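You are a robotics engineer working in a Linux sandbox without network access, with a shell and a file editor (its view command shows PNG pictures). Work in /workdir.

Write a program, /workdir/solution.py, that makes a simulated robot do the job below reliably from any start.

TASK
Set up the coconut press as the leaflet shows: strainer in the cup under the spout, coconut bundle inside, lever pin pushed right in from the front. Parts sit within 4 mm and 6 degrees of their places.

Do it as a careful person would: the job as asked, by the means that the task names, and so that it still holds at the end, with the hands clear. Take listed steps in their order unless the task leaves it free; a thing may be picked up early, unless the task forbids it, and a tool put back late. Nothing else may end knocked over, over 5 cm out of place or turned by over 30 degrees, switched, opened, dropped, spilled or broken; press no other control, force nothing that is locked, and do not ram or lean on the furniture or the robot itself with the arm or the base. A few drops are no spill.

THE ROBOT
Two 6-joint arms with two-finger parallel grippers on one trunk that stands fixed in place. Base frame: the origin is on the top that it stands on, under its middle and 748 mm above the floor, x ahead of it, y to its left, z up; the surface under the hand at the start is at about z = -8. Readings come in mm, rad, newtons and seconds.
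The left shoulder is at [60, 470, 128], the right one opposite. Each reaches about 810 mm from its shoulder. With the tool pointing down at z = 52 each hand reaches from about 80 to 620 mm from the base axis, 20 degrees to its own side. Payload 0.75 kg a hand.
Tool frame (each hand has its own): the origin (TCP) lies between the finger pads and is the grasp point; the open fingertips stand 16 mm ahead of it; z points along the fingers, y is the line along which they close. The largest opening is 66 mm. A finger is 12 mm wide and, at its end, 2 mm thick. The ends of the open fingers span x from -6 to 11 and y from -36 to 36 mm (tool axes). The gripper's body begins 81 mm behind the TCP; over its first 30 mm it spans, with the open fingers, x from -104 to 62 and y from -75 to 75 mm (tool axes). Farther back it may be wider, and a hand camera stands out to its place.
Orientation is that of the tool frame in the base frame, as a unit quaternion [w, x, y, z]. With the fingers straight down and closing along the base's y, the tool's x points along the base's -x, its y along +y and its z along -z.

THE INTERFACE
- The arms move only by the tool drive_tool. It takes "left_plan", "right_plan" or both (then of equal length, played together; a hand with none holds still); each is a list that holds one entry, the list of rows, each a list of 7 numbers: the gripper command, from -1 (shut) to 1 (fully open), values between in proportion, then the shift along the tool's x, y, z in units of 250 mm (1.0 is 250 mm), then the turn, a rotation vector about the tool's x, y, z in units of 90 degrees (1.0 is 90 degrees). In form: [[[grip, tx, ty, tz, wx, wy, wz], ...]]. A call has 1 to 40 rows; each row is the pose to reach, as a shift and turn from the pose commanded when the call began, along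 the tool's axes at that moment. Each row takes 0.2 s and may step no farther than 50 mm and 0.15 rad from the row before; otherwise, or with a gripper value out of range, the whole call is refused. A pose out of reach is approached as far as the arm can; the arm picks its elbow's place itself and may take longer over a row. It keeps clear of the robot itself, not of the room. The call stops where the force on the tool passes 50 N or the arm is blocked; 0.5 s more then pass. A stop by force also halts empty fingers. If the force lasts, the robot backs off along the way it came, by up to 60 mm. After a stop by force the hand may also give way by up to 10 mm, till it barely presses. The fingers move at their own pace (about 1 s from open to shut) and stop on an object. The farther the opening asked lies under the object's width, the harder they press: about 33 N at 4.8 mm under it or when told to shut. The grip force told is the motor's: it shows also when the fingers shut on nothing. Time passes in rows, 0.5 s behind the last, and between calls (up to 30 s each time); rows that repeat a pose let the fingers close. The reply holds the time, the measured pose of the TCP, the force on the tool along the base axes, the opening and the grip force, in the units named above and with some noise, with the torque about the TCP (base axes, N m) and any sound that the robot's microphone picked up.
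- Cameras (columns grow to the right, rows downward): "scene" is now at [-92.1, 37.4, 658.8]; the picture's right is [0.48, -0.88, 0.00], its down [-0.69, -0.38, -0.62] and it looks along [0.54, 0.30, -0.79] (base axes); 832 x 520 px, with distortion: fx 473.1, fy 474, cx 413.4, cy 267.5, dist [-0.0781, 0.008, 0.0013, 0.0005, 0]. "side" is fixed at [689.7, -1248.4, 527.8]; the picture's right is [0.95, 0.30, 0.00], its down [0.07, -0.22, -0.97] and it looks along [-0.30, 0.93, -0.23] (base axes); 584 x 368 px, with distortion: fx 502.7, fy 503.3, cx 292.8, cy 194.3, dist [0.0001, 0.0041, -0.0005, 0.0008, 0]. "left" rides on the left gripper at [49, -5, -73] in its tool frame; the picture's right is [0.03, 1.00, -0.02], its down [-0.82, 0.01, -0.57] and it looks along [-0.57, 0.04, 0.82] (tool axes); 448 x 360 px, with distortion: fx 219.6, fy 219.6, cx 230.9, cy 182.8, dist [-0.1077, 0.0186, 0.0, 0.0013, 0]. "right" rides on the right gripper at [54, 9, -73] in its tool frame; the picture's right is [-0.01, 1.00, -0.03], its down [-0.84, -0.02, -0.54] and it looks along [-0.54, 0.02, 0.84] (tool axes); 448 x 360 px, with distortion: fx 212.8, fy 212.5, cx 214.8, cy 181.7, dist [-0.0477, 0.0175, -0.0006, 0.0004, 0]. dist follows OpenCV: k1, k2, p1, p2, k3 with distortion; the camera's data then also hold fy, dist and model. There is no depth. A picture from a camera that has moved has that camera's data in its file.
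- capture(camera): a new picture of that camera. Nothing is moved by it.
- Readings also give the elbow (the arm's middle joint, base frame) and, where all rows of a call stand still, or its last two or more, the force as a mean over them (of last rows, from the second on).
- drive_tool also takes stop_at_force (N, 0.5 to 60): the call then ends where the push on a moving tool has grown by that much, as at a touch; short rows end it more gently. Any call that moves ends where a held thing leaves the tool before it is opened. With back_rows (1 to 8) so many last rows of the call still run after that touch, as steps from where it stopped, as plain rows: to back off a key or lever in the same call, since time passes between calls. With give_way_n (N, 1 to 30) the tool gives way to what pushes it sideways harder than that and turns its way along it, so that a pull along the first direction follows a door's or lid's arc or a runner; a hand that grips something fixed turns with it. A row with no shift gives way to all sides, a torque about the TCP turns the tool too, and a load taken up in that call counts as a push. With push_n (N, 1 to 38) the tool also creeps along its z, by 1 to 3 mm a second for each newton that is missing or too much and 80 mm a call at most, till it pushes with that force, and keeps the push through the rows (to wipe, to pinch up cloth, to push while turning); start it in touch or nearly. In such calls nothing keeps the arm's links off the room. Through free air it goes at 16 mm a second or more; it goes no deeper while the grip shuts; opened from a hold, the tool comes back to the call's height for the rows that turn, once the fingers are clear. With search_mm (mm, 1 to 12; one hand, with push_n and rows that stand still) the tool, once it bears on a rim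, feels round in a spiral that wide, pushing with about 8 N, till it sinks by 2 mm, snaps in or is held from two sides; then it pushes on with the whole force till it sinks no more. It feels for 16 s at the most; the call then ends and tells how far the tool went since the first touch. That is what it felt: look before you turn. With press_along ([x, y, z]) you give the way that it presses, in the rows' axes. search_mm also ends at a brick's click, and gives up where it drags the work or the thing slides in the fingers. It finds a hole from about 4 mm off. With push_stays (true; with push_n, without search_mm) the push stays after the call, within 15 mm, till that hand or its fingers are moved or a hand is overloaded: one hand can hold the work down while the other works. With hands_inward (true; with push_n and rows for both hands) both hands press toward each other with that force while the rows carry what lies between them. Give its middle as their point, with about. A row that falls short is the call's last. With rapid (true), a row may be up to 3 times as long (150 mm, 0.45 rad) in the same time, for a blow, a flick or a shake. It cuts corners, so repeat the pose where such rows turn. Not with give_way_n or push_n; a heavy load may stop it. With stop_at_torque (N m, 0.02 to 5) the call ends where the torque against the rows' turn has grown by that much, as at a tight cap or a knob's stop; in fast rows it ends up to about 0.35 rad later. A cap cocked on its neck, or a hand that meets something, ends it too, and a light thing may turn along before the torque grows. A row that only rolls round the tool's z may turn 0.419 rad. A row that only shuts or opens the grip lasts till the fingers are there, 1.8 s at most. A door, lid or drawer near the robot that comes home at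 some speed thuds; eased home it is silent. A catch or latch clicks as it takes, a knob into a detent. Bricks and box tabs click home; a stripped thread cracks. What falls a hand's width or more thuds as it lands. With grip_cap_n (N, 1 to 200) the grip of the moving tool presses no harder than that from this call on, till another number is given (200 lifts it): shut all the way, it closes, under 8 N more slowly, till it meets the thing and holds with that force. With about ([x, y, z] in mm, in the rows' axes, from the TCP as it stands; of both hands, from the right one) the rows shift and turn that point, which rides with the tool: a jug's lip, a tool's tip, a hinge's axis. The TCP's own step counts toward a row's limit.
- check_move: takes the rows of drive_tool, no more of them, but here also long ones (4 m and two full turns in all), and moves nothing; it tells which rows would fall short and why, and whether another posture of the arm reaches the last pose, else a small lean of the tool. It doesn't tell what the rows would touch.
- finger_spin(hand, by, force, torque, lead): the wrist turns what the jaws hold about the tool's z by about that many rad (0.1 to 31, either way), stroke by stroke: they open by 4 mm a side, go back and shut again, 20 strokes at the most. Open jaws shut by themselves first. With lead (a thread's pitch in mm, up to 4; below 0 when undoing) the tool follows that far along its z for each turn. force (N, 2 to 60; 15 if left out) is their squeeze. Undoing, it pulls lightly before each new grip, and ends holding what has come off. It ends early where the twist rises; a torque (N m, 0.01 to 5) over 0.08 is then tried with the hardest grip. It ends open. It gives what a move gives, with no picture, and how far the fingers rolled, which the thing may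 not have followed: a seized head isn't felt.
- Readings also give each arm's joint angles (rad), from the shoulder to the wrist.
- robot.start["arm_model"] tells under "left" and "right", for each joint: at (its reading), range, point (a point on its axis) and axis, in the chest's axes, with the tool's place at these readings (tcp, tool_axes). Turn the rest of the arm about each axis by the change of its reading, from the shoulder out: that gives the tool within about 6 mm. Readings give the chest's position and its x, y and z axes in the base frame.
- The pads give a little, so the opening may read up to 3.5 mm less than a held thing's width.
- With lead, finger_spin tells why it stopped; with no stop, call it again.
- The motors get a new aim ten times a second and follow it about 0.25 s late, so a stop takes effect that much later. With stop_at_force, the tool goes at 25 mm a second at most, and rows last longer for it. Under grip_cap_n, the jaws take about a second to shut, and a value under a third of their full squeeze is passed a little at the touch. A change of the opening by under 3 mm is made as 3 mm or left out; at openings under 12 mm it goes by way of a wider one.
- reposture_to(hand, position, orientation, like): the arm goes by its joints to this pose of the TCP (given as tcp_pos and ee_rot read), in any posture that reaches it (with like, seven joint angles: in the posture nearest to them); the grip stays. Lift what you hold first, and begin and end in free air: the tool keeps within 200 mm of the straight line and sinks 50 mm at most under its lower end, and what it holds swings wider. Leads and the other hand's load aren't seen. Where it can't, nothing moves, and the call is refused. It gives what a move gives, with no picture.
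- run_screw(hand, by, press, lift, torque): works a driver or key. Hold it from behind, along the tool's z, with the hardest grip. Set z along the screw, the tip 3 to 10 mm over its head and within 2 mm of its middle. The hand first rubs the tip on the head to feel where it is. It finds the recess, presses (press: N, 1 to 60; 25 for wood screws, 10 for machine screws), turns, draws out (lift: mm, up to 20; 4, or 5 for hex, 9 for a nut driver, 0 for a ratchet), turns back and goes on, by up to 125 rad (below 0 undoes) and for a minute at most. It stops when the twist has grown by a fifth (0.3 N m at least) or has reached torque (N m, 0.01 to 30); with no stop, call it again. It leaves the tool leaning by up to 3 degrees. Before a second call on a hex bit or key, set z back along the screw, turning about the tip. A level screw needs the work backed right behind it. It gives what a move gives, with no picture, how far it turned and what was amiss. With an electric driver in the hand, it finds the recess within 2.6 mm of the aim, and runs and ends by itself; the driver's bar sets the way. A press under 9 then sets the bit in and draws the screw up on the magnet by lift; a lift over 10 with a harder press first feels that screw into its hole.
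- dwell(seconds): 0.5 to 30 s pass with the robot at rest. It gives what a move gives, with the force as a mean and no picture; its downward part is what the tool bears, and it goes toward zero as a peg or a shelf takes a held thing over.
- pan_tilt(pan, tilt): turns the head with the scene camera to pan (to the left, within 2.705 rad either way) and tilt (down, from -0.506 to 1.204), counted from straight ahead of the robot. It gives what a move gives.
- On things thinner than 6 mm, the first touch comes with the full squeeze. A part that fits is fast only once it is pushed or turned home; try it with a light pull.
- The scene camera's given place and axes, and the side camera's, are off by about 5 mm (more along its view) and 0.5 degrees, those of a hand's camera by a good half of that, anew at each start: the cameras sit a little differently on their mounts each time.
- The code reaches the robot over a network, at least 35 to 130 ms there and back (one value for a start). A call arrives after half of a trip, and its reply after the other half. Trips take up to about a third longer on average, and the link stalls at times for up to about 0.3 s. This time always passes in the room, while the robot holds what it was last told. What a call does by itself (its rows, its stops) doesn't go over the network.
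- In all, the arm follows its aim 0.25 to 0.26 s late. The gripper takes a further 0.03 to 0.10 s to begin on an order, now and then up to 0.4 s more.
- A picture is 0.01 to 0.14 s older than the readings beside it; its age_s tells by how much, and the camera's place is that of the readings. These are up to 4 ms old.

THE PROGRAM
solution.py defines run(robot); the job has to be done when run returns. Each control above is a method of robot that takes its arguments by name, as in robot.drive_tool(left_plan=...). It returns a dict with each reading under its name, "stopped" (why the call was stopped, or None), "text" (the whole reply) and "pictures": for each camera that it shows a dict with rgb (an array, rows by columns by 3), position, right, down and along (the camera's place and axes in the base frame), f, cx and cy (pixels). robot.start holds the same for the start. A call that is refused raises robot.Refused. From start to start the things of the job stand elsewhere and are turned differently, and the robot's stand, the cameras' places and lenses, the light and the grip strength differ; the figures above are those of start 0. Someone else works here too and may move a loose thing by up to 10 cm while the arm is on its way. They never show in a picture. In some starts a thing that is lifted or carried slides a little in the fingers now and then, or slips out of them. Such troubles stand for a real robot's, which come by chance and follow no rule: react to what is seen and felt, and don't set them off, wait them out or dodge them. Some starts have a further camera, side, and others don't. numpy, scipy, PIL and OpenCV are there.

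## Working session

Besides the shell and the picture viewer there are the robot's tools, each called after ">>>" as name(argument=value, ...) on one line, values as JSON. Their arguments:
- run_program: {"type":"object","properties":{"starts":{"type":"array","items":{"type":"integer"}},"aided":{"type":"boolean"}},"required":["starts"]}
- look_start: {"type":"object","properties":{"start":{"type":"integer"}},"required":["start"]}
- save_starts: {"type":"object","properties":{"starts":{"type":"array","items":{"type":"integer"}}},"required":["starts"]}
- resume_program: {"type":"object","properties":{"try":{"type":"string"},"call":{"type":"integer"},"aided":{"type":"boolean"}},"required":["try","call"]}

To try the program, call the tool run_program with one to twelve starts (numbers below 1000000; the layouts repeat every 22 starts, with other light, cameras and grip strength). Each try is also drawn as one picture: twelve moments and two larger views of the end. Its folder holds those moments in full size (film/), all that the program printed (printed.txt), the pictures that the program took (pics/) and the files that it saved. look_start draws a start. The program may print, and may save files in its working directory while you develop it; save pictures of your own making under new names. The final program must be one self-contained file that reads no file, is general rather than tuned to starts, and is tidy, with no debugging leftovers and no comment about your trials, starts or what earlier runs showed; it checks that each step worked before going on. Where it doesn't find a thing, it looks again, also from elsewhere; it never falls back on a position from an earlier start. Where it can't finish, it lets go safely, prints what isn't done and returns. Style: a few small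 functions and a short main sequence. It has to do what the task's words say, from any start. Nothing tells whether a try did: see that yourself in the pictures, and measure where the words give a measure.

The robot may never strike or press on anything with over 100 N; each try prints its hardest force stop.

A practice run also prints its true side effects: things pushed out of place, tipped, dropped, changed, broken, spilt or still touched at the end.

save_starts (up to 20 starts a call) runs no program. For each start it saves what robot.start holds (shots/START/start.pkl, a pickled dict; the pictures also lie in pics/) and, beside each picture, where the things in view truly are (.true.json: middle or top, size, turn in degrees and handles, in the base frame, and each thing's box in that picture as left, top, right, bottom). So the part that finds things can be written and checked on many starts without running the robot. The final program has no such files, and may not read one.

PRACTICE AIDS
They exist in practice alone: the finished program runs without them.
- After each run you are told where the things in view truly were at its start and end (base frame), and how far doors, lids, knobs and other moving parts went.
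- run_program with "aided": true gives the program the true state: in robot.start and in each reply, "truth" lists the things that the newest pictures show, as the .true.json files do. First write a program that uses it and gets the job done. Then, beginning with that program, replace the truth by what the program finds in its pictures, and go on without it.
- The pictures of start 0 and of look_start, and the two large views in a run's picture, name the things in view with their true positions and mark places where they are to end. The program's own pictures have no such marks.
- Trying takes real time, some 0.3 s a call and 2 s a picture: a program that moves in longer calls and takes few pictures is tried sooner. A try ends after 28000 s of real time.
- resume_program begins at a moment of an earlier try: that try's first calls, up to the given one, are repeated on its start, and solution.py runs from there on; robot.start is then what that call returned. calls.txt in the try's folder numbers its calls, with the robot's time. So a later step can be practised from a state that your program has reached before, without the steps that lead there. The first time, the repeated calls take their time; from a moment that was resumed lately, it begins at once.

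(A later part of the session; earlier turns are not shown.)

View /tmp/m0.png

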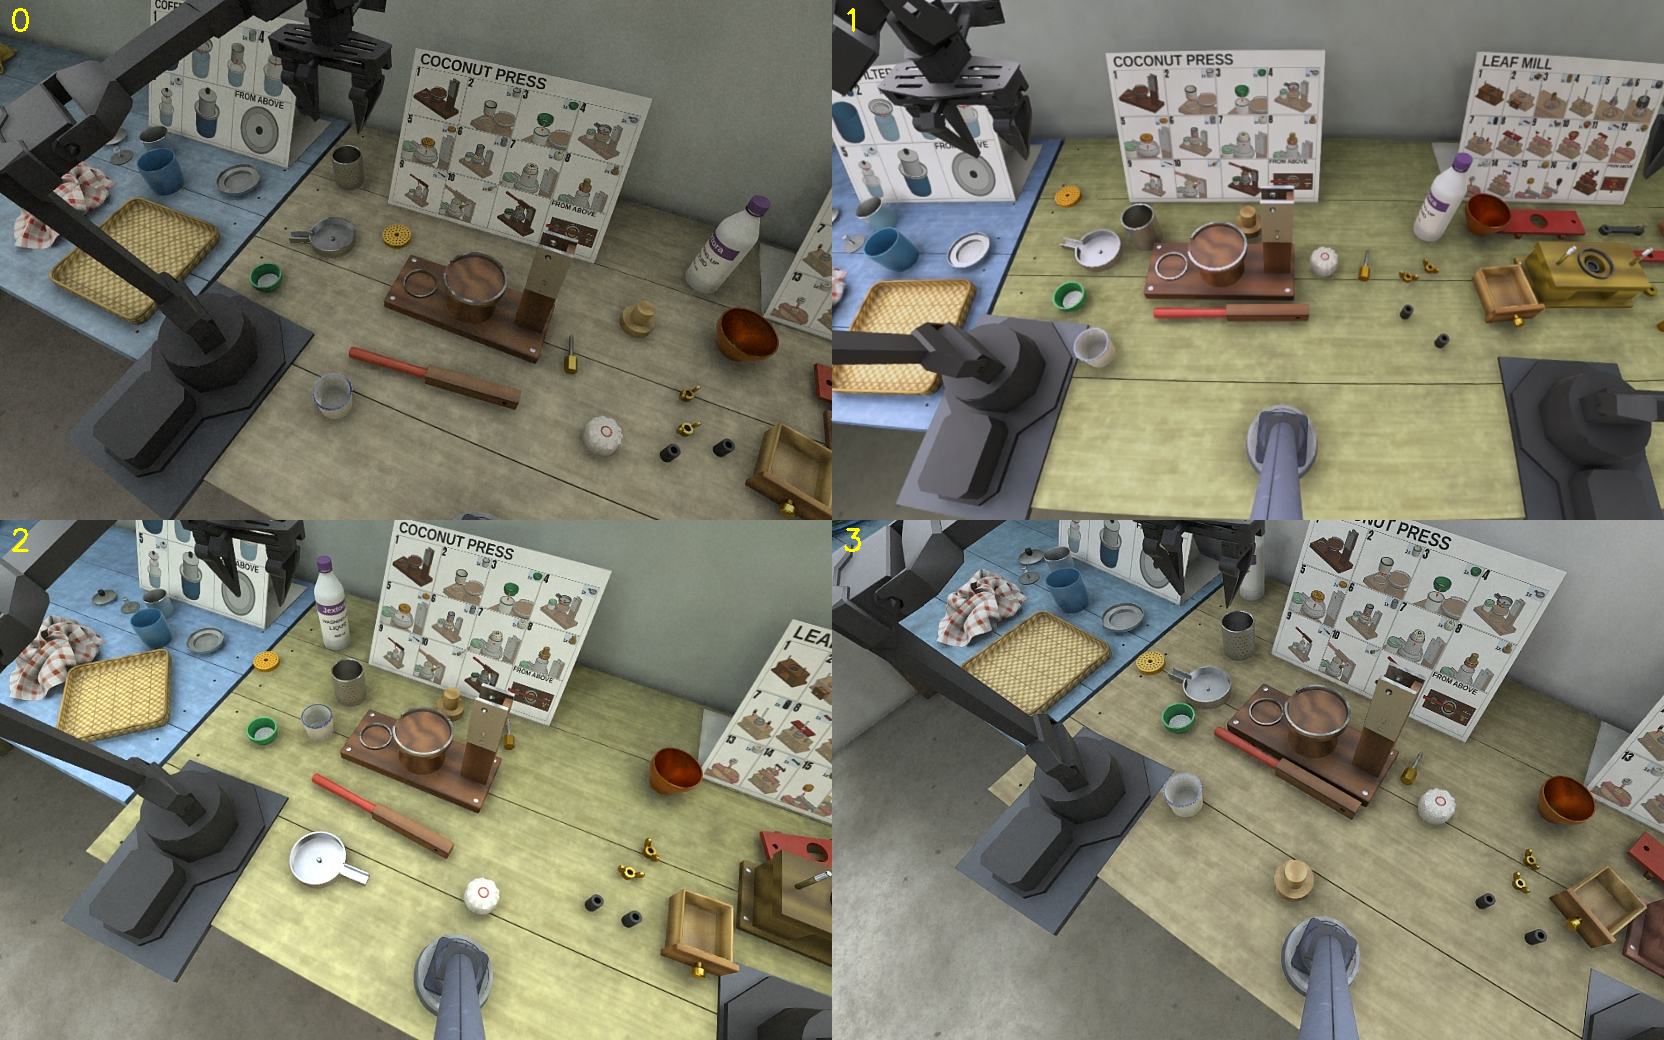

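View /tmp/m1.png

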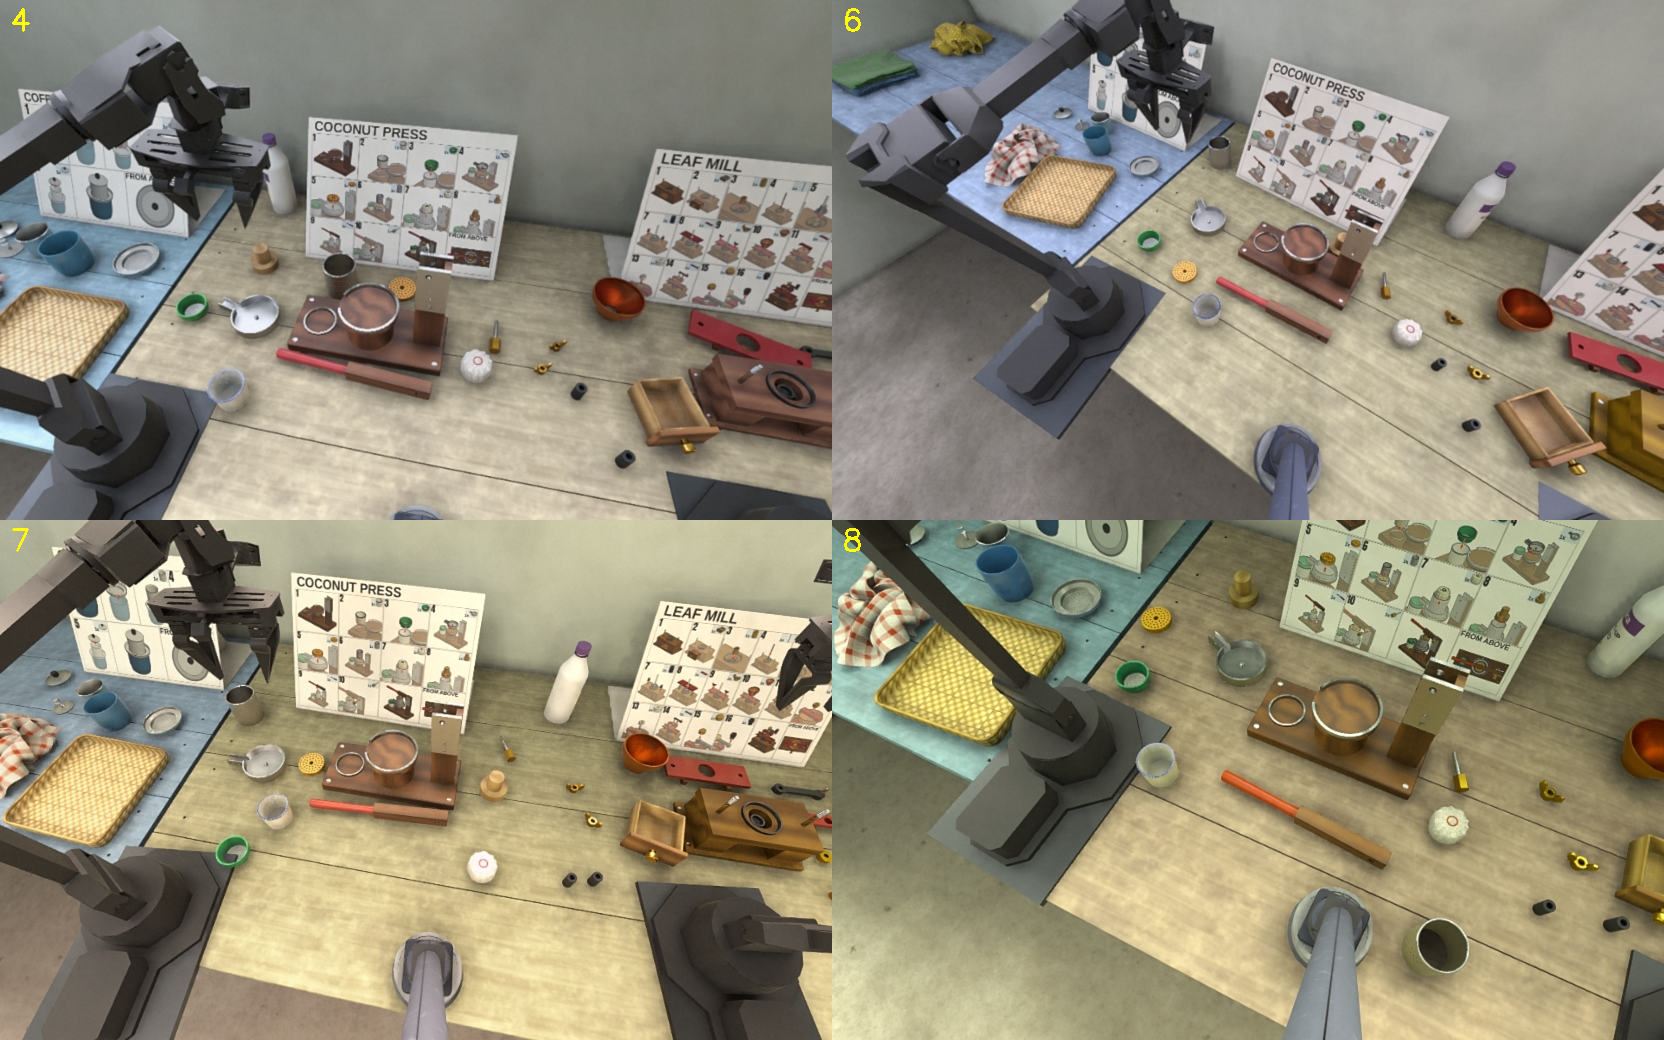

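View /tmp/m2.png

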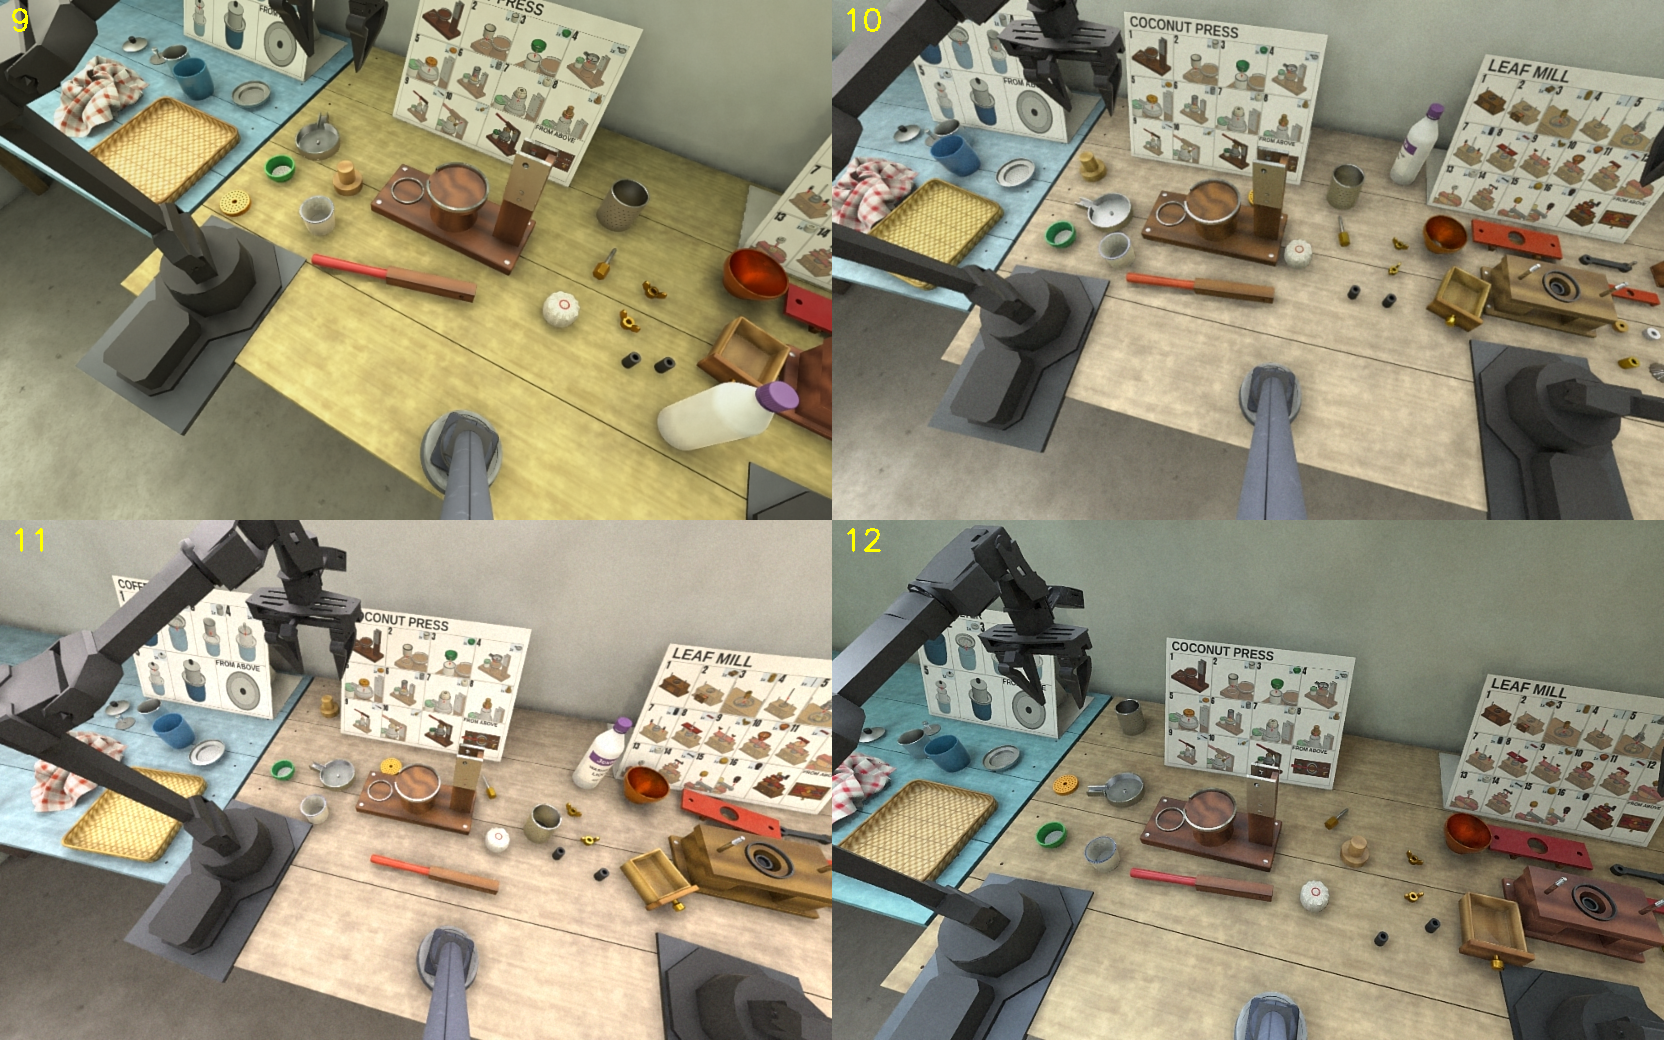

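View /tmp/m3.png

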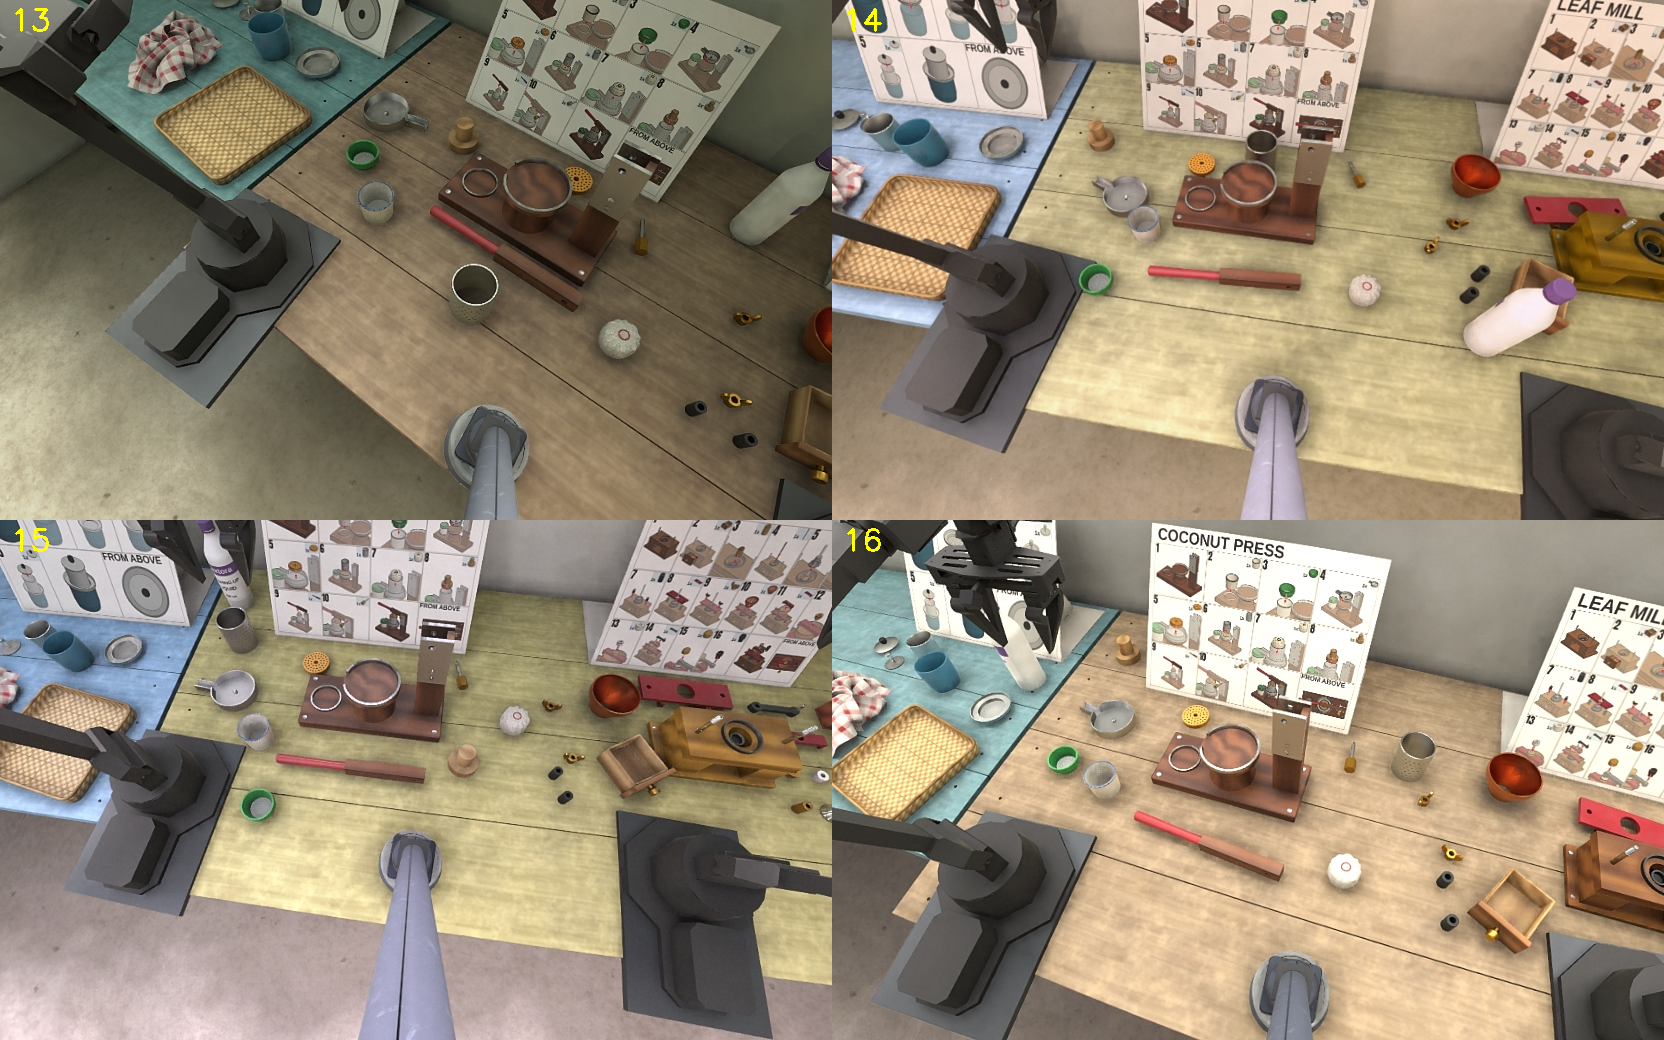

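>>> look_start(start=8)

```text
t: 0.0
left_tcp_pos: [381.9, 459.6, 309.9]
left_ee_rot: [-0.008, 0.0, 1.0, -0.001]
left_wrist_force: [-0.4, 0.6, 0.1]
left_moment: [0.02, 0.01, -0.01]
left_gripper_width: 66.0
left_gripper_force: 0.1
left_joint angles: [0.031, -0.08, 0.0, 1.389, 0.002, 1.848, 0.03]
left_elbow: [95.1, 469.1, 432.0]
right_tcp_pos: [300.6, -469.6, 324.6]
right_ee_rot: [-0.006, 0.0, 1.0, 0.0]
right_wrist_force: [0.8, -0.1, 0.4]
right_moment: [-0.02, 0.05, 0.01]
right_gripper_width: 66.0
right_gripper_force: 0.1
right_joint angles: [0.002, -0.335, 0.0, 1.588, 0.0, 1.899, 0.0]
right_elbow: [18.0, -470.0, 430.9]
chest position: [0.2, -0.0, 127.9]
chest axes: [[1.0, 0.0, 0.0], [0.0, 1.0, 0.0], [0.0, 0.0, 1.0]]
head pan, tilt: [0.49, 1.127]
pictures: runs/002_start8/pics/000_scene.png, runs/002_start8/pics/000_right.png, runs/002_start8/pics/000_left.png, runs/002_start8/pics/000_side.png
```

```bash
cd /workdir; ls . runs runs/*; python3 -c "
import pickle,glob,json
for s in [0,1,2,3,4,6,7,8,9,10,11,12,13,14,15,16,17,18,19]:
    d=pickle.load(open(f'shots/{s}/start.pkl','rb'))
    p=d['pictures']
    T={t['name']:t for t in json.load(open(f'shots/{s}/pics/000_scene.true.json'))['things']}
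    L=T['picture leaflet']
    print(s,list(p),p['scene']['position'],p['scene']['f'],p['scene']['rgb'].shape,d['head pan, tilt'],p['left']['f'],p['left']['rgb'].shape,L['centre'],L['size'],L['yaw'],T.get('washing-up liquid',{}).get('centre'),T.get('washing-up liquid',{}).get('size'))
"; pip list 2>/dev/null; which gcc g++ cc; free -g
```

```text
.:
pics
runs
shots
start0

runs:
002_start8

runs/002_start8:
pics
0 ['scene', 'right', 'left', 'side'] [-92.1  37.4 658.8] 473.1 (520, 832, 3) [0.503, 0.906] 219.6 (360, 448, 3) [604.0, 221.0, 123.0] [412.0, 189.0, 260.0] -83.0 None None
               total        used        free      shared  buff/cache   available
Mem:               3           0           3           0           0           3
Swap:              0           0           0Traceback (most recent call last):
  File "<string>", line 7, in <module>
    L=T['picture leaflet']
      ~^^^^^^^^^^^^^^^^^^^
KeyError: 'picture leaflet'
which: no gcc in (/usr/local/sbin:/usr/local/bin:/usr/sbin:/usr/bin:/sbin:/bin)
which: no g++ in (/usr/local/sbin:/usr/local/bin:/usr/sbin:/usr/bin:/sbin:/bin)
which: no cc in (/usr/local/sbin:/usr/local/bin:/usr/sbin:/usr/bin:/sbin:/bin)
```

View /workdir/runs/002_start8/pics/000_scene.png

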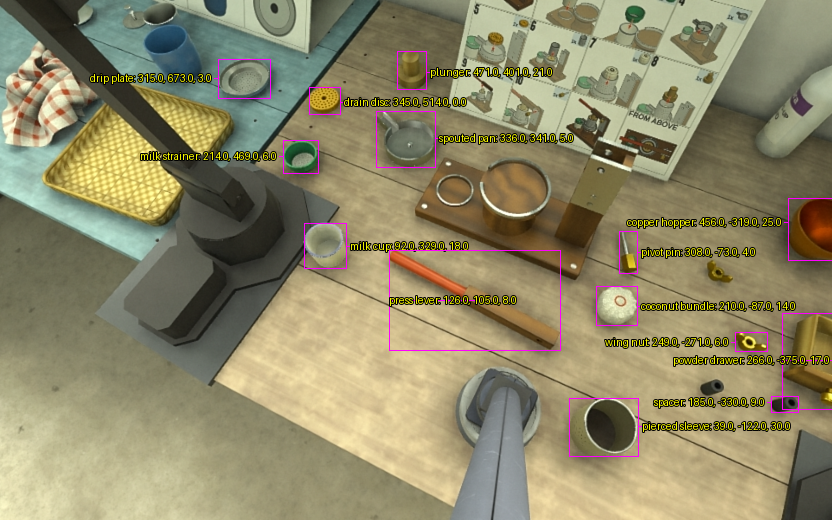

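```bash
cd /workdir; python3 -c "
import pickle,glob,json
for s in [0,1,2,3,4,6,7,8,9,10,11,12,13,14,15,16,17,18,19]:
    d=pickle.load(open(f'shots/{s}/start.pkl','rb'))
    p=d['pictures']
    T={t['name']:t for t in json.load(open(f'shots/{s}/pics/000_scene.true.json'))['things']}
    L=T.get('picture leaflet',{})
    print(s,len(p),p['scene']['position'],p['scene']['f'],d['head pan, tilt'],p['left']['f'],p['right']['f'],L.get('centre'),L.get('size'),L.get('yaw'),T.get('washing-up liquid',{}).get('centre'),T.get('washing-up liquid',{}).get('size'))
import cv2,numpy as np
ims=[cv2.resize(cv2.imread(f'shots/{s}/pics/000_side.png'),None,fx=1.4,fy=1.4,interpolation=cv2.INTER_CUBIC) for s in [1,2,3,4]]
cv2.imwrite('/tmp/a.png',np.vstack([np.hstack(ims[:2]),np.hstack(ims[2:])]))
"; python3 --version; python3 -c "
import pkgutil; print([m.name for m in pkgutil.iter_modules() if 'site-packages' in str(m.module_finder)])"
```

```text
0 4 [-92.1  37.4 658.8] 473.1 [0.503, 0.906] 219.6 212.8 [604.0, 221.0, 123.0] [412.0, 189.0, 260.0] -83.0 None None
1 4 [-90.3   6.4 650.1] 400.2 [0.093, 1.025] 214.3 189.2 None None None [435.0, -269.0, 95.0] [60.0, 60.0, 202.0]
2 4 [-93.2  26.5 652. ] 427.6 [0.379, 0.997] 235.0 244.1 [572.0, -523.0, 123.0] [404.0, 185.0, 255.0] -93.0 [567.0, 471.0, 96.0] [60.0, 60.0, 202.0]
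3 4 [-98.5  32.4 649.7] 414.8 [0.485, 1.031] 226.4 196.7 [546.0, -540.0, 137.0] [438.0, 201.0, 277.0] -96.0 None None
4 4 [-79.9  14.2 664.5] 413.4 [0.176, 0.834] 209.1 217.3 [601.0, -552.0, 128.0] [413.0, 189.0, 261.0] -91.0 None None
6 4 [-94.6  35.6 655.1] 347.1 [0.497, 0.955] 222.5 232.2 [595.0, -569.0, 133.0] [420.0, 193.0, 265.0] -95.0 None None
7 4 [-86.1   4.7 654.6] 376.2 [0.063, 0.962] 239.4 205.2 [570.0, -614.0, 120.0] [410.0, 188.0, 259.0] -96.0 None None
8 4 [-104.8   29.6  643.2] 463.6 [0.49, 1.127] 200.1 177.1 None None None None None
9 4 [-96.6  32.2 651.3] 427.6 [0.471, 1.007] 222.0 186.4 [602.0, -529.0, 124.0] [403.0, 185.0, 255.0] -94.0 [169.0, -268.0, 98.0] [60.0, 60.0, 202.0]
10 4 [-94.3  11.7 646.9] 353.3 [0.178, 1.072] 209.8 189.6 [605.0, 216.0, 131.0] [438.0, 201.0, 277.0] -93.0 None None
11 4 [-89.7  23.7 654.8] 328.5 [0.325, 0.96] 197.5 192.8 [564.0, 218.0, 130.0] [438.0, 201.0, 276.0] -85.0 [494.0, -219.0, 93.0] [60.0, 60.0, 202.0]
12 4 [-82.5  13.8 660.6] 377.6 [0.176, 0.881] 224.9 230.8 [569.0, -527.0, 122.0] [406.0, 186.0, 257.0] -94.0 None None
13 4 [-102.    34.7  647.6] 442.8 [0.539, 1.061] 226.2 271.1 None None None None None
14 4 [-96.3  18.2 646.4] 412.7 [0.278, 1.079] 196.4 225.9 None None None [207.0, -302.0, 95.0] [60.0, 60.0, 202.0]
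15 4 [-101.8   10.9  640.4] 357.2 [0.185, 1.173] 186.8 249.7 [573.0, 182.0, 132.0] [440.0, 202.0, 278.0] -87.0 None None
16 4 [-90.5  16.2 651.5] 440.8 [0.229, 1.004] 211.1 172.9 [560.0, -532.0, 127.0] [430.0, 197.0, 271.0] -95.0 [487.0, 665.0, 92.0] [60.0, 60.0, 202.0]
17 4 [-93.5  32.4 654.5] 390.5 [0.454, 0.962] 217.1 208.3 None None None [142.0, -252.0, 97.0] [60.0, 60.0, 202.0]
18 4 [-97.7   5.3 643. ] 322.5 [0.086, 1.131] 234.8 190.1 [593.0, -555.0, 130.0] [429.0, 197.0, 271.0] -93.0 None None
19 4 [-95.4  31.3 652. ] 423.6 [0.452, 0.998] 199.1 225.2 None None None None None
Python 3.13.15
['OpenGL', 'PIL', 'absl', 'etils', 'fsspec', 'glfw', 'importlib_resources', 'mujoco', 'numpy', 'scipy', 'typing_extensions', 'zipp']
```

View /tmp/a.png

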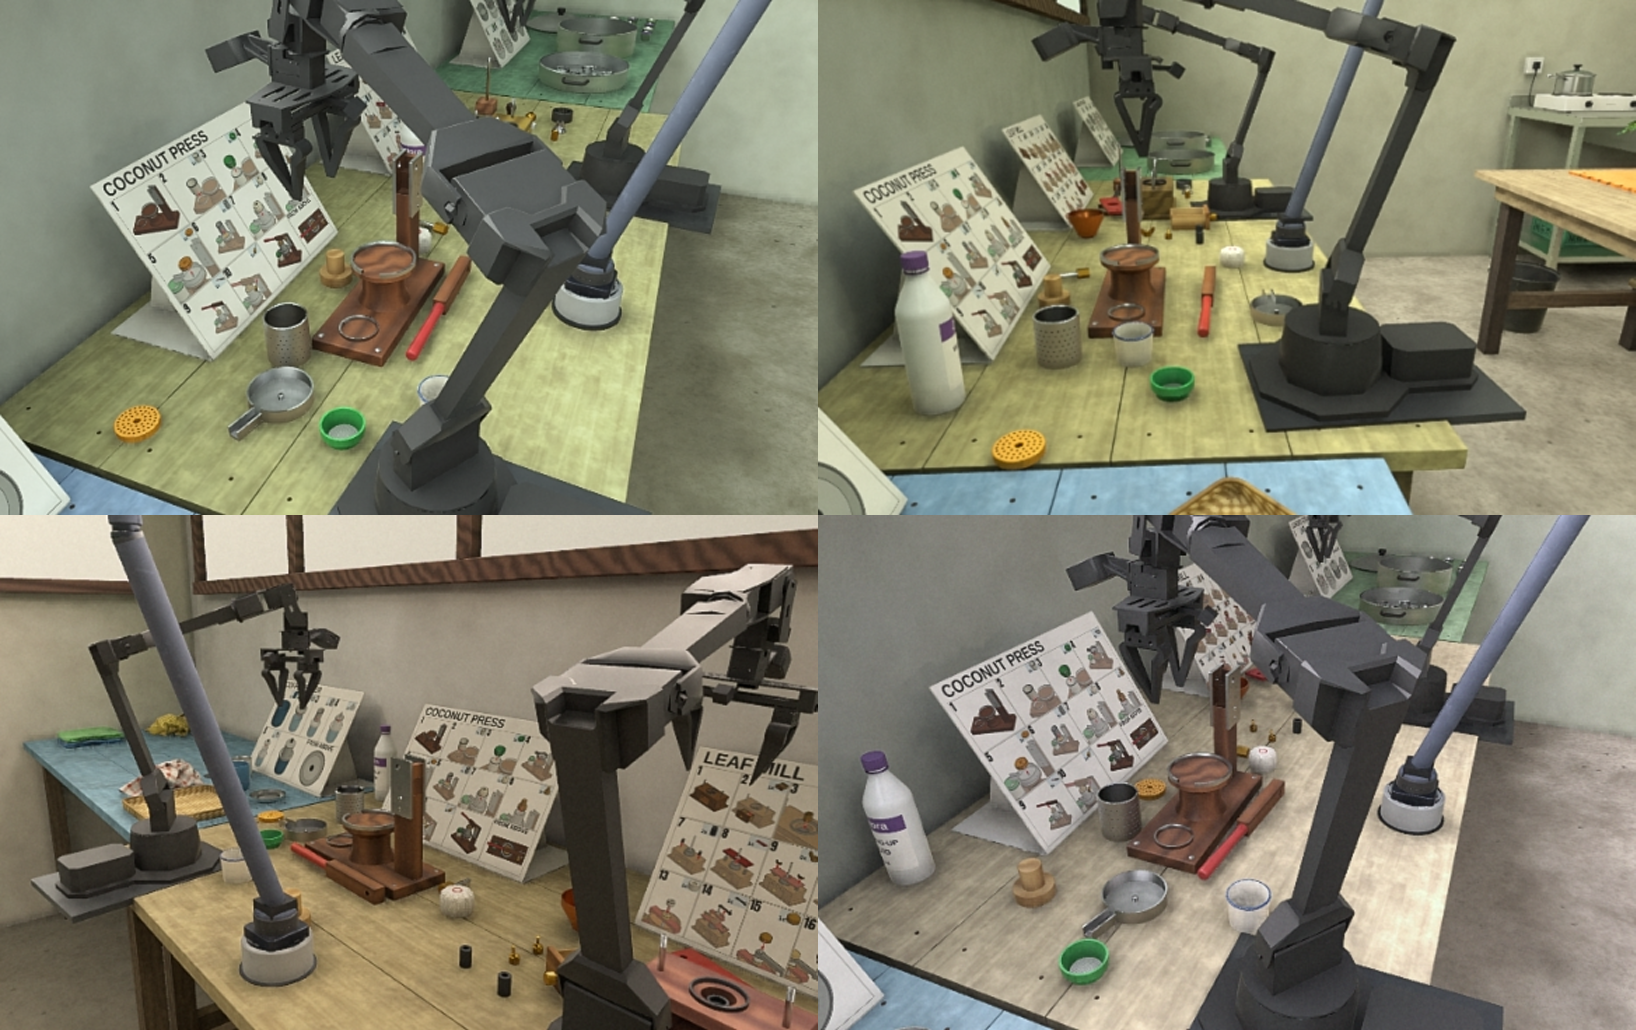

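>>> save_starts(starts=[20,21,22,23,24,25,26,27,28,29,30,31,32,33,34,35,36,37,38,44])

```text
shots/20: start.pkl, pics/000_scene.true.json, pics/000_right.true.json, pics/000_left.true.json, pics/000_side.true.json
shots/21: start.pkl, pics/000_scene.true.json, pics/000_right.true.json, pics/000_left.true.json, pics/000_side.true.json
shots/22: start.pkl, pics/000_scene.true.json, pics/000_right.true.json, pics/000_left.true.json, pics/000_side.true.json
shots/23: start.pkl, pics/000_scene.true.json, pics/000_right.true.json, pics/000_left.true.json, pics/000_side.true.json
shots/24: start.pkl, pics/000_scene.true.json, pics/000_right.true.json, pics/000_left.true.json, pics/000_side.true.json
shots/25: start.pkl, pics/000_scene.true.json, pics/000_right.true.json, pics/000_left.true.json, pics/000_side.true.json
shots/26: start.pkl, pics/000_scene.true.json, pics/000_right.true.json, pics/000_left.true.json, pics/000_side.true.json
shots/27: start.pkl, pics/000_scene.true.json, pics/000_right.true.json, pics/000_left.true.json, pics/000_side.true.json
shots/28: start.pkl, pics/000_scene.true.json, pics/000_right.true.json, pics/000_left.true.json, pics/000_side.true.json
shots/29: start.pkl, pics/000_scene.true.json, pics/000_right.true.json, pics/000_left.true.json, pics/000_side.true.json
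shots/30: start.pkl, pics/000_scene.true.json, pics/000_right.true.json, pics/000_left.true.json, pics/000_side.true.json
shots/31: start.pkl, pics/000_scene.true.json, pics/000_right.true.json, pics/000_left.true.json, pics/000_side.true.json
shots/32: start.pkl, pics/000_scene.true.json, pics/000_right.true.json, pics/000_left.true.json, pics/000_side.true.json
shots/33: start.pkl, pics/000_scene.true.json, pics/000_right.true.json, pics/000_left.true.json, pics/000_side.true.json
shots/34: start.pkl, pics/000_scene.true.json, pics/000_right.true.json, pics/000_left.true.json, pics/000_side.true.json
shots/35: start.pkl, pics/000_scene.true.json, pics/000_right.true.json, pics/000_left.true.json, pics/000_side.true.json
shots/36: start.pkl, pics/000_scene.true.json, pics/000_right.true.json, pics/000_left.true.json, pics/000_side.true.json
shots/37: start.pkl, pics/000_scene.true.json, pics/000_right.true.json, pics/000_left.true.json, pics/000_side.true.json
shots/38: start.pkl, pics/000_scene.true.json, pics/000_right.true.json, pics/000_left.true.json, pics/000_side.true.json
shots/44: start.pkl, pics/000_scene.true.json, pics/000_right.true.json, pics/000_left.true.json, pics/000_side.true.json
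```

```bash
cd /workdir; mkdir -p dev; cat > dev/truth.py <<'E'
import json,glob,pickle,os
N=['milk cup','milk strainer','spouted pan','drain disc','pierced sleeve','coconut bundle','plunger','press lever','pivot pin']
def truth(s):
    T={}
    for f in sorted(glob.glob(f'/workdir/shots/{s}/pics/*.true.json')):
        for t in json.load(open(f))['things']: T[t['name']]=t
    return T
def start(s): return pickle.load(open(f'/workdir/shots/{s}/start.pkl','rb'))
def starts(): return sorted(int(x) for x in os.listdir('/workdir/shots'))
E
python3 -c "
import sys; sys.path.insert(0,'dev')
from truth import *
for s in sorted(starts(),key=lambda s:(s%22,s)):
    if s%22 in (0,1,2,3,5,8,10,20,21):
        T=truth(s)
        print(s%22,s,len(start(s)['pictures']),T['press lever']['size'][0],[ (int(T[n]['centre'][0]),int(T[n]['centre'][1])) if n in T else None for n in N],[T[n]['tilt'] for n in N if n in T and T[n]['tilt']])
print(sorted(truth(s)['press lever']['size'][0] for s in starts()))
"
```

```text
0 0 4 265.0 [(89, 266), (214, 499), (343, 471), (416, 352), (509, 522), (224, -92), (444, -93), (193, 161), (335, -13)] [90]
0 22 4 265.0 [(89, 266), (214, 499), (343, 471), (416, 352), (509, 522), (224, -92), (444, -93), (193, 161), (335, -13)] [90]
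0 44 4 265.0 [(89, 266), (214, 499), (343, 471), (416, 352), (509, 522), (224, -92), (444, -93), (193, 161), (335, -13)] [90]
1 1 4 276.0 [(118, 324), (215, 410), (327, 410), (463, 511), (368, 304), (328, -55), (411, 99), (210, 107), (336, -136)] [90]
1 23 4 276.0 [(118, 324), (215, 410), (327, 410), (463, 511), (368, 304), (328, -55), (411, 99), (210, 107), (336, -136)] [90]
2 2 4 275.0 [(323, 382), (272, 479), (84, 235), (447, 583), (431, 369), (122, -4), (467, 164), (197, 200), (450, 39)] [90]
2 24 4 275.0 [(323, 382), (272, 479), (84, 235), (447, 583), (431, 369), (122, -4), (467, 164), (197, 200), (450, 39)] [90]
3 3 4 300.0 [(122, 306), (263, 414), (360, 432), (367, 559), (496, 414), (306, -78), (83, 82), (255, 187), (373, -21)] [90]
3 25 4 300.0 [(122, 306), (263, 414), (360, 432), (367, 559), (496, 414), (306, -78), (83, 82), (255, 187), (373, -21)] [90]
5 27 4 286.0 [(189, 387), (224, 518), (23, 205), (468, 192), (472, -77), (236, 4), (336, 498), (226, 211), (478, 15)] [90]
8 8 4 271.0 [(92, 329), (214, 469), (336, 341), (345, 514), (39, -122), (210, -87), (471, 401), (126, 105), (308, -73)] [90]
8 30 4 271.0 [(92, 329), (214, 469), (336, 341), (345, 514), (39, -122), (210, -87), (471, 401), (126, 105), (308, -73)] [90]
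10 10 4 302.0 [(226, 358), (252, 507), (336, 443), (435, 86), (473, -100), (289, -15), (450, 515), (183, 173), (374, -105)] [90]
10 32 4 302.0 [(226, 358), (252, 507), (336, 443), (435, 86), (473, -100), (289, -15), (450, 515), (183, 173), (374, -105)] [90]
20 20 4 291.0 [(265, 339), (220, 439), (371, 391), (65, 238), (141, 112), (313, -92), (538, 472), (249, 138), (390, -134)] [90]
21 21 4 263.0 [(287, 327), (191, 371), (409, 335), (518, 478), (557, -143), (133, 37), (454, 139), (215, 158), (486, -26)] [90]
[263.0, 263.0, 263.0, 264.0, 265.0, 265.0, 265.0, 265.0, 265.0, 265.0, 265.0, 267.0, 267.0, 271.0, 271.0, 273.0, 273.0, 273.0, 274.0, 274.0, 275.0, 275.0, 276.0, 276.0, 281.0, 282.0, 282.0, 282.0, 282.0, 286.0, 288.0, 288.0, 290.0, 290.0, 291.0, 300.0, 300.0, 302.0, 302.0]
```

```bash
cd /workdir; cat > dev/xlib.py <<'E'
import numpy as np, pickle, time
from scipy.spatial.transform import Rotation as Rot
DOWN=np.diag([-1.,1,-1])
LOG=[]
def rz(a): return Rot.from_rotvec([0,0,a]).as_matrix()
def ry(a): return Rot.from_rotvec([0,a,0]).as_matrix()
def rx(a): return Rot.from_rotvec([a,0,0]).as_matrix()
def ori(yaw,pitch=0,roll=0):
    return rz(np.radians(yaw))@ry(-np.radians(pitch))@rx(np.radians(roll))@DOWN
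class Arm:
    def __init__(s,robot,side):
        s.robot=robot; s.side=side; s.read(robot.start); s.cp=s.p.copy(); s.cR=s.R.copy(); s.grip=1.
    def read(s,r):
        s.r=r; s.p=np.array(r[s.side+'_tcp_pos']); s.R=Rot.from_quat(r[s.side+'_ee_rot'],scalar_first=True).as_matrix()
    def go(s,p=None,R=None,grip=None,step=35,hold=1,**kw):
        p=s.cp if p is None else np.array(p,float); R=s.cR if R is None else R
        if grip is not None: s.grip=grip
        t=s.cR.T@(p-s.cp); w=Rot.from_matrix(s.cR.T@R).as_rotvec()
        n=int(max(1,np.ceil(np.linalg.norm(t)/step),np.ceil(np.linalg.norm(w)/.12)))
        rows=[[s.grip,*(t*k/n/250),*(w*k/n/(np.pi/2))] for k in list(range(1,n+1))+[n]*hold]
        t0=time.time()
        r=s.robot.drive_tool(**{s.side+'_plan':[[list(map(float,x)) for x in rows]]},**kw)
        s.cp,s.cR=p,R; s.read(r)
        print('go',s.side,np.round(p,1),'err',np.round(s.p-p,1),np.round(np.degrees(Rot.from_matrix(s.R@R.T).as_rotvec()),1),'F',r[s.side+'_wrist_force'],'w',r[s.side+'_gripper_width'],r['stopped'],list(r['pictures']),'t',r['t'],round(time.time()-t0,1))
        return r
def snap(robot,cam,tag=''):
    r=robot.capture(camera=cam); r=dict(r); r['tag']=tag; r['pictures']={k:dict(v) for k,v in r['pictures'].items()}; LOG.append(r); return r
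def dump():
    pickle.dump(LOG,open('log.pkl','wb'))
E
cat > dev/x1.py <<'E'
def run(robot):
    import os; print(os.getcwd(), [m for m in dir(robot) if not m.startswith('_')])
    print(robot.start.get('truth'))
    L=Arm(robot,'left')
    r=L.go(); print(r['text']); print({k:type(v) for k,v in r.items()})
    print(robot.check_move(left_plan=[[[1,0,0,0,0,0,0],[1,-3,0,0,0,0,0]]])['text'])
    r=snap(robot,'scene'); print(r['text'])
    for p,R in [((300,230,260),ori(-45,-30)),((310,160,250),ori(0,-30)),((250,160,200),ori(0,0)),((300,190,130),ori(-45,-20)),((300,220,70),ori(-45,-10)),((280,170,230),ori(-45,0)),((250,50,230),ori(0,20)),((260,40,170),ori(0,45)),((250,50,240),ori(0,20)),((340,70,240),ori(-60,0)),((330,150,240),ori(-80,10))]:
        L.go(p,R,hold=2); snap(robot,'left')
        if p[2]<180: snap(robot,'scene'); snap(robot,'side')
    L.go((330,380,300),ori(0,0))
    for pan,tilt in [(0.25,1.05),(0.8,1.05),(-0.3,1.05),(0.25,0.7)]:
        r=robot.pan_tilt(pan=pan,tilt=tilt); print(list(r['pictures']),r['t']); snap(robot,'scene')
    dump()
E
cat dev/xlib.py dev/x1.py > solution.py
```

```text
(no output)
```

>>> run_program(starts=[0], aided=true)

```text
start 0: the program ran to its end; ended at 35 s after 40 calls; force stops 0; side effects: none; picture: runs/004_start0/film.png
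truly, at the start (base frame, mm): milk cup middle [89.0, 266.0, 15.0], turned 96.0 degrees; milk strainer middle [214.0, 499.0, 4.0], turned 137.0 degrees; spouted pan middle [343.0, 471.0, 3.0], turned -63.0 degrees; drain disc middle [416.0, 352.0, -2.0], turned 73.0 degrees; pierced sleeve middle [509.0, 522.0, 27.0], turned 22.0 degrees; coconut bundle middle [224.0, -92.0, 11.0], turned -103.0 degrees; plunger middle [444.0, -93.0, 18.0], turned -55.0 degrees; press lever middle [193.0, 161.0, 5.0], turned -79.0 degrees; pivot pin middle [335.0, -13.0, 1.0], turned -73.0 degrees; powder drawer middle [290.0, -349.0, 15.0], turned -97.0 degrees; clamp plate middle [481.0, -475.0, 8.0], turned -84.0 degrees; plate rest middle [481.0, -475.0, -2.0], turned -84.0 degrees; spacer middle [291.0, -254.0, 6.0], turned -92.0 degrees; picture leaflet middle [604.0, 221.0, 123.0], turned -83.0 degrees; copper hopper middle [475.0, -249.0, 21.0], turned -99.0 degrees; wing nut middle [297.0, -202.0, 4.0], turned -46.0 degrees
truly, at the end (base frame, mm): milk cup middle [89.0, 266.0, 15.0], turned 96.0 degrees; milk strainer middle [214.0, 499.0, 4.0], turned 137.0 degrees; spouted pan middle [343.0, 471.0, 3.0], turned -63.0 degrees; drain disc middle [416.0, 352.0, -2.0], turned 73.0 degrees; pierced sleeve middle [509.0, 522.0, 27.0], turned 22.0 degrees; coconut bundle middle [224.0, -92.0, 11.0], turned -103.0 degrees; plunger middle [444.0, -93.0, 18.0], turned -55.0 degrees; press lever middle [193.0, 161.0, 5.0], turned -79.0 degrees; pivot pin middle [335.0, -13.0, 1.0], turned -73.0 degrees; picture leaflet middle [604.0, 221.0, 123.0], turned -83.0 degrees; powder drawer middle [290.0, -349.0, 15.0], turned -97.0 degrees; clamp plate middle [481.0, -475.0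, 8.0], turned -84.0 degrees; plate rest middle [481.0, -475.0, -2.0], turned -84.0 degrees; spacer middle [291.0, -254.0, 6.0], turned -92.0 degrees; copper hopper middle [475.0, -249.0, 21.0], turned -99.0 degrees; wing nut middle [297.0, -202.0, 4.0], turned -46.0 degrees
 [0.503, 0.906]
{'stopped': <class 'NoneType'>, 'text': <class 'str'>, 't': <class 'float'>, 'left_tcp_pos': <class 'list'>, 'left_ee_rot': <class 'list'>, 'left_wrist_force': <class 'list'>, 'left_mean force': <class 'list'>, 'left_moment': <class 'list'>, 'left_gripper_width': <class 'float'>, 'left_gripper_force': <class 'float'>, 'left_joint angles': <class 'list'>, 'left_elbow': <class 'list'>, 'right_tcp_pos': <class 'list'>, 'right_ee_rot': <class 'list'>, 'right_wrist_force': <class 'list'>, 'right_mean force': <class 'list'>, 'right_moment': <class 'list'>, 'right_gripper_width': <class 'float'>, 'right_gripper_force': <class 'float'>, 'right_joint angles': <class 'list'>, 'right_elbow': <class 'list'>, "left joints allow a turn about the tool's z of": <class 'list'>, 'chest position': <class 'list'>, 'chest axes': <class 'list'>, 'head pan, tilt': <class 'list'>, 'truth': <class 'list'>, 'pictures': <class 'dict'>}
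left hand would fall short: row 2 (row 2: joint 5 at its end (1 is at the shoulder); short by 554.0 mm and 0.0 rad; no clear posture reaches the last pose from here)
taken
go left [300. 230. 260.] err [-1.6  1.3 -2.8] [-0.  -0.4  0.2] F [-6.4, 6.3, -4.3] w 65.9 None [] t 3.8 1.1
go left [310. 160. 250.] err [-11.6  71.3   7.2] [  0.2  -0.4 -44.8] F [-6.8, 6.1, -4.6] w 65.9 None [] t 4.7 0.4
go left [250. 160. 200.] err [  7.9 112.4   6. ] [  0.2   0.  -45. ] F [3.9, -3.9, 3.4] w 65.9 None [] t 6.8 0.9
go left [300. 190. 130.] err [12.2 70.9  7.5] [  0.   -0.  -44.8] F [-4.1, 4.2, -0.5] w 65.9 None [] t 9.4 1.1
go left [300. 220.  70.] err [37.  59.  12.1] [  0.2  -0.8 -45. ] F [0.6, -0.6, 3.1] w 65.9 None [] t 11.1 0.6
go left [280. 170. 230.] err [ 6.1 89.3  1. ] [  0.7   0.5 -44.8] F [0.1, -0.1, -3.9] w 65.9 None [] t 13.4 0.9
go left [250.  50. 230.] err [-70.5 144.9   5.6] [  0.7  -0.1 -45.3] F [2.0, -5.3, 3.5] w 65.9 None [] t 16.1 1.1
go left [260.  40. 170.] err [-78.9 141.4   5.8] [  0.4  -0.4 -44.6] F [0.3, -4.8, 2.6] w 65.9 None [] t 18.0 0.8
go left [250.  50. 240.] err [-72.  147.2   4.8] [  0.5  -0.7 -44.9] F [-1.7, 3.9, -4.1] w 65.9 None [] t 20.1 0.8
go left [340.  70. 240.] err [-85.6  76.2   6.4] [  0.3  -0.3 -44.5] F [-4.5, 6.9, -4.6] w 65.9 None [] t 23.2 1.3
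go left [330. 150. 240.] err [-21.2  58.3   4.7] [  0.6  -0.1 -44.9] F [5.7, -5.3, 2.1] w 65.9 None [] t 25.1 0.7
go left [330. 380. 300.] err [137.6  -8.4   7.6] [ -0.2  -0.1 -45.3] F [-10.5, 2.2, -7.6] w 65.9 None [] t 28.4 1.3
[] 29.6
[] 31.2
[] 33.1
[] 34.6
```

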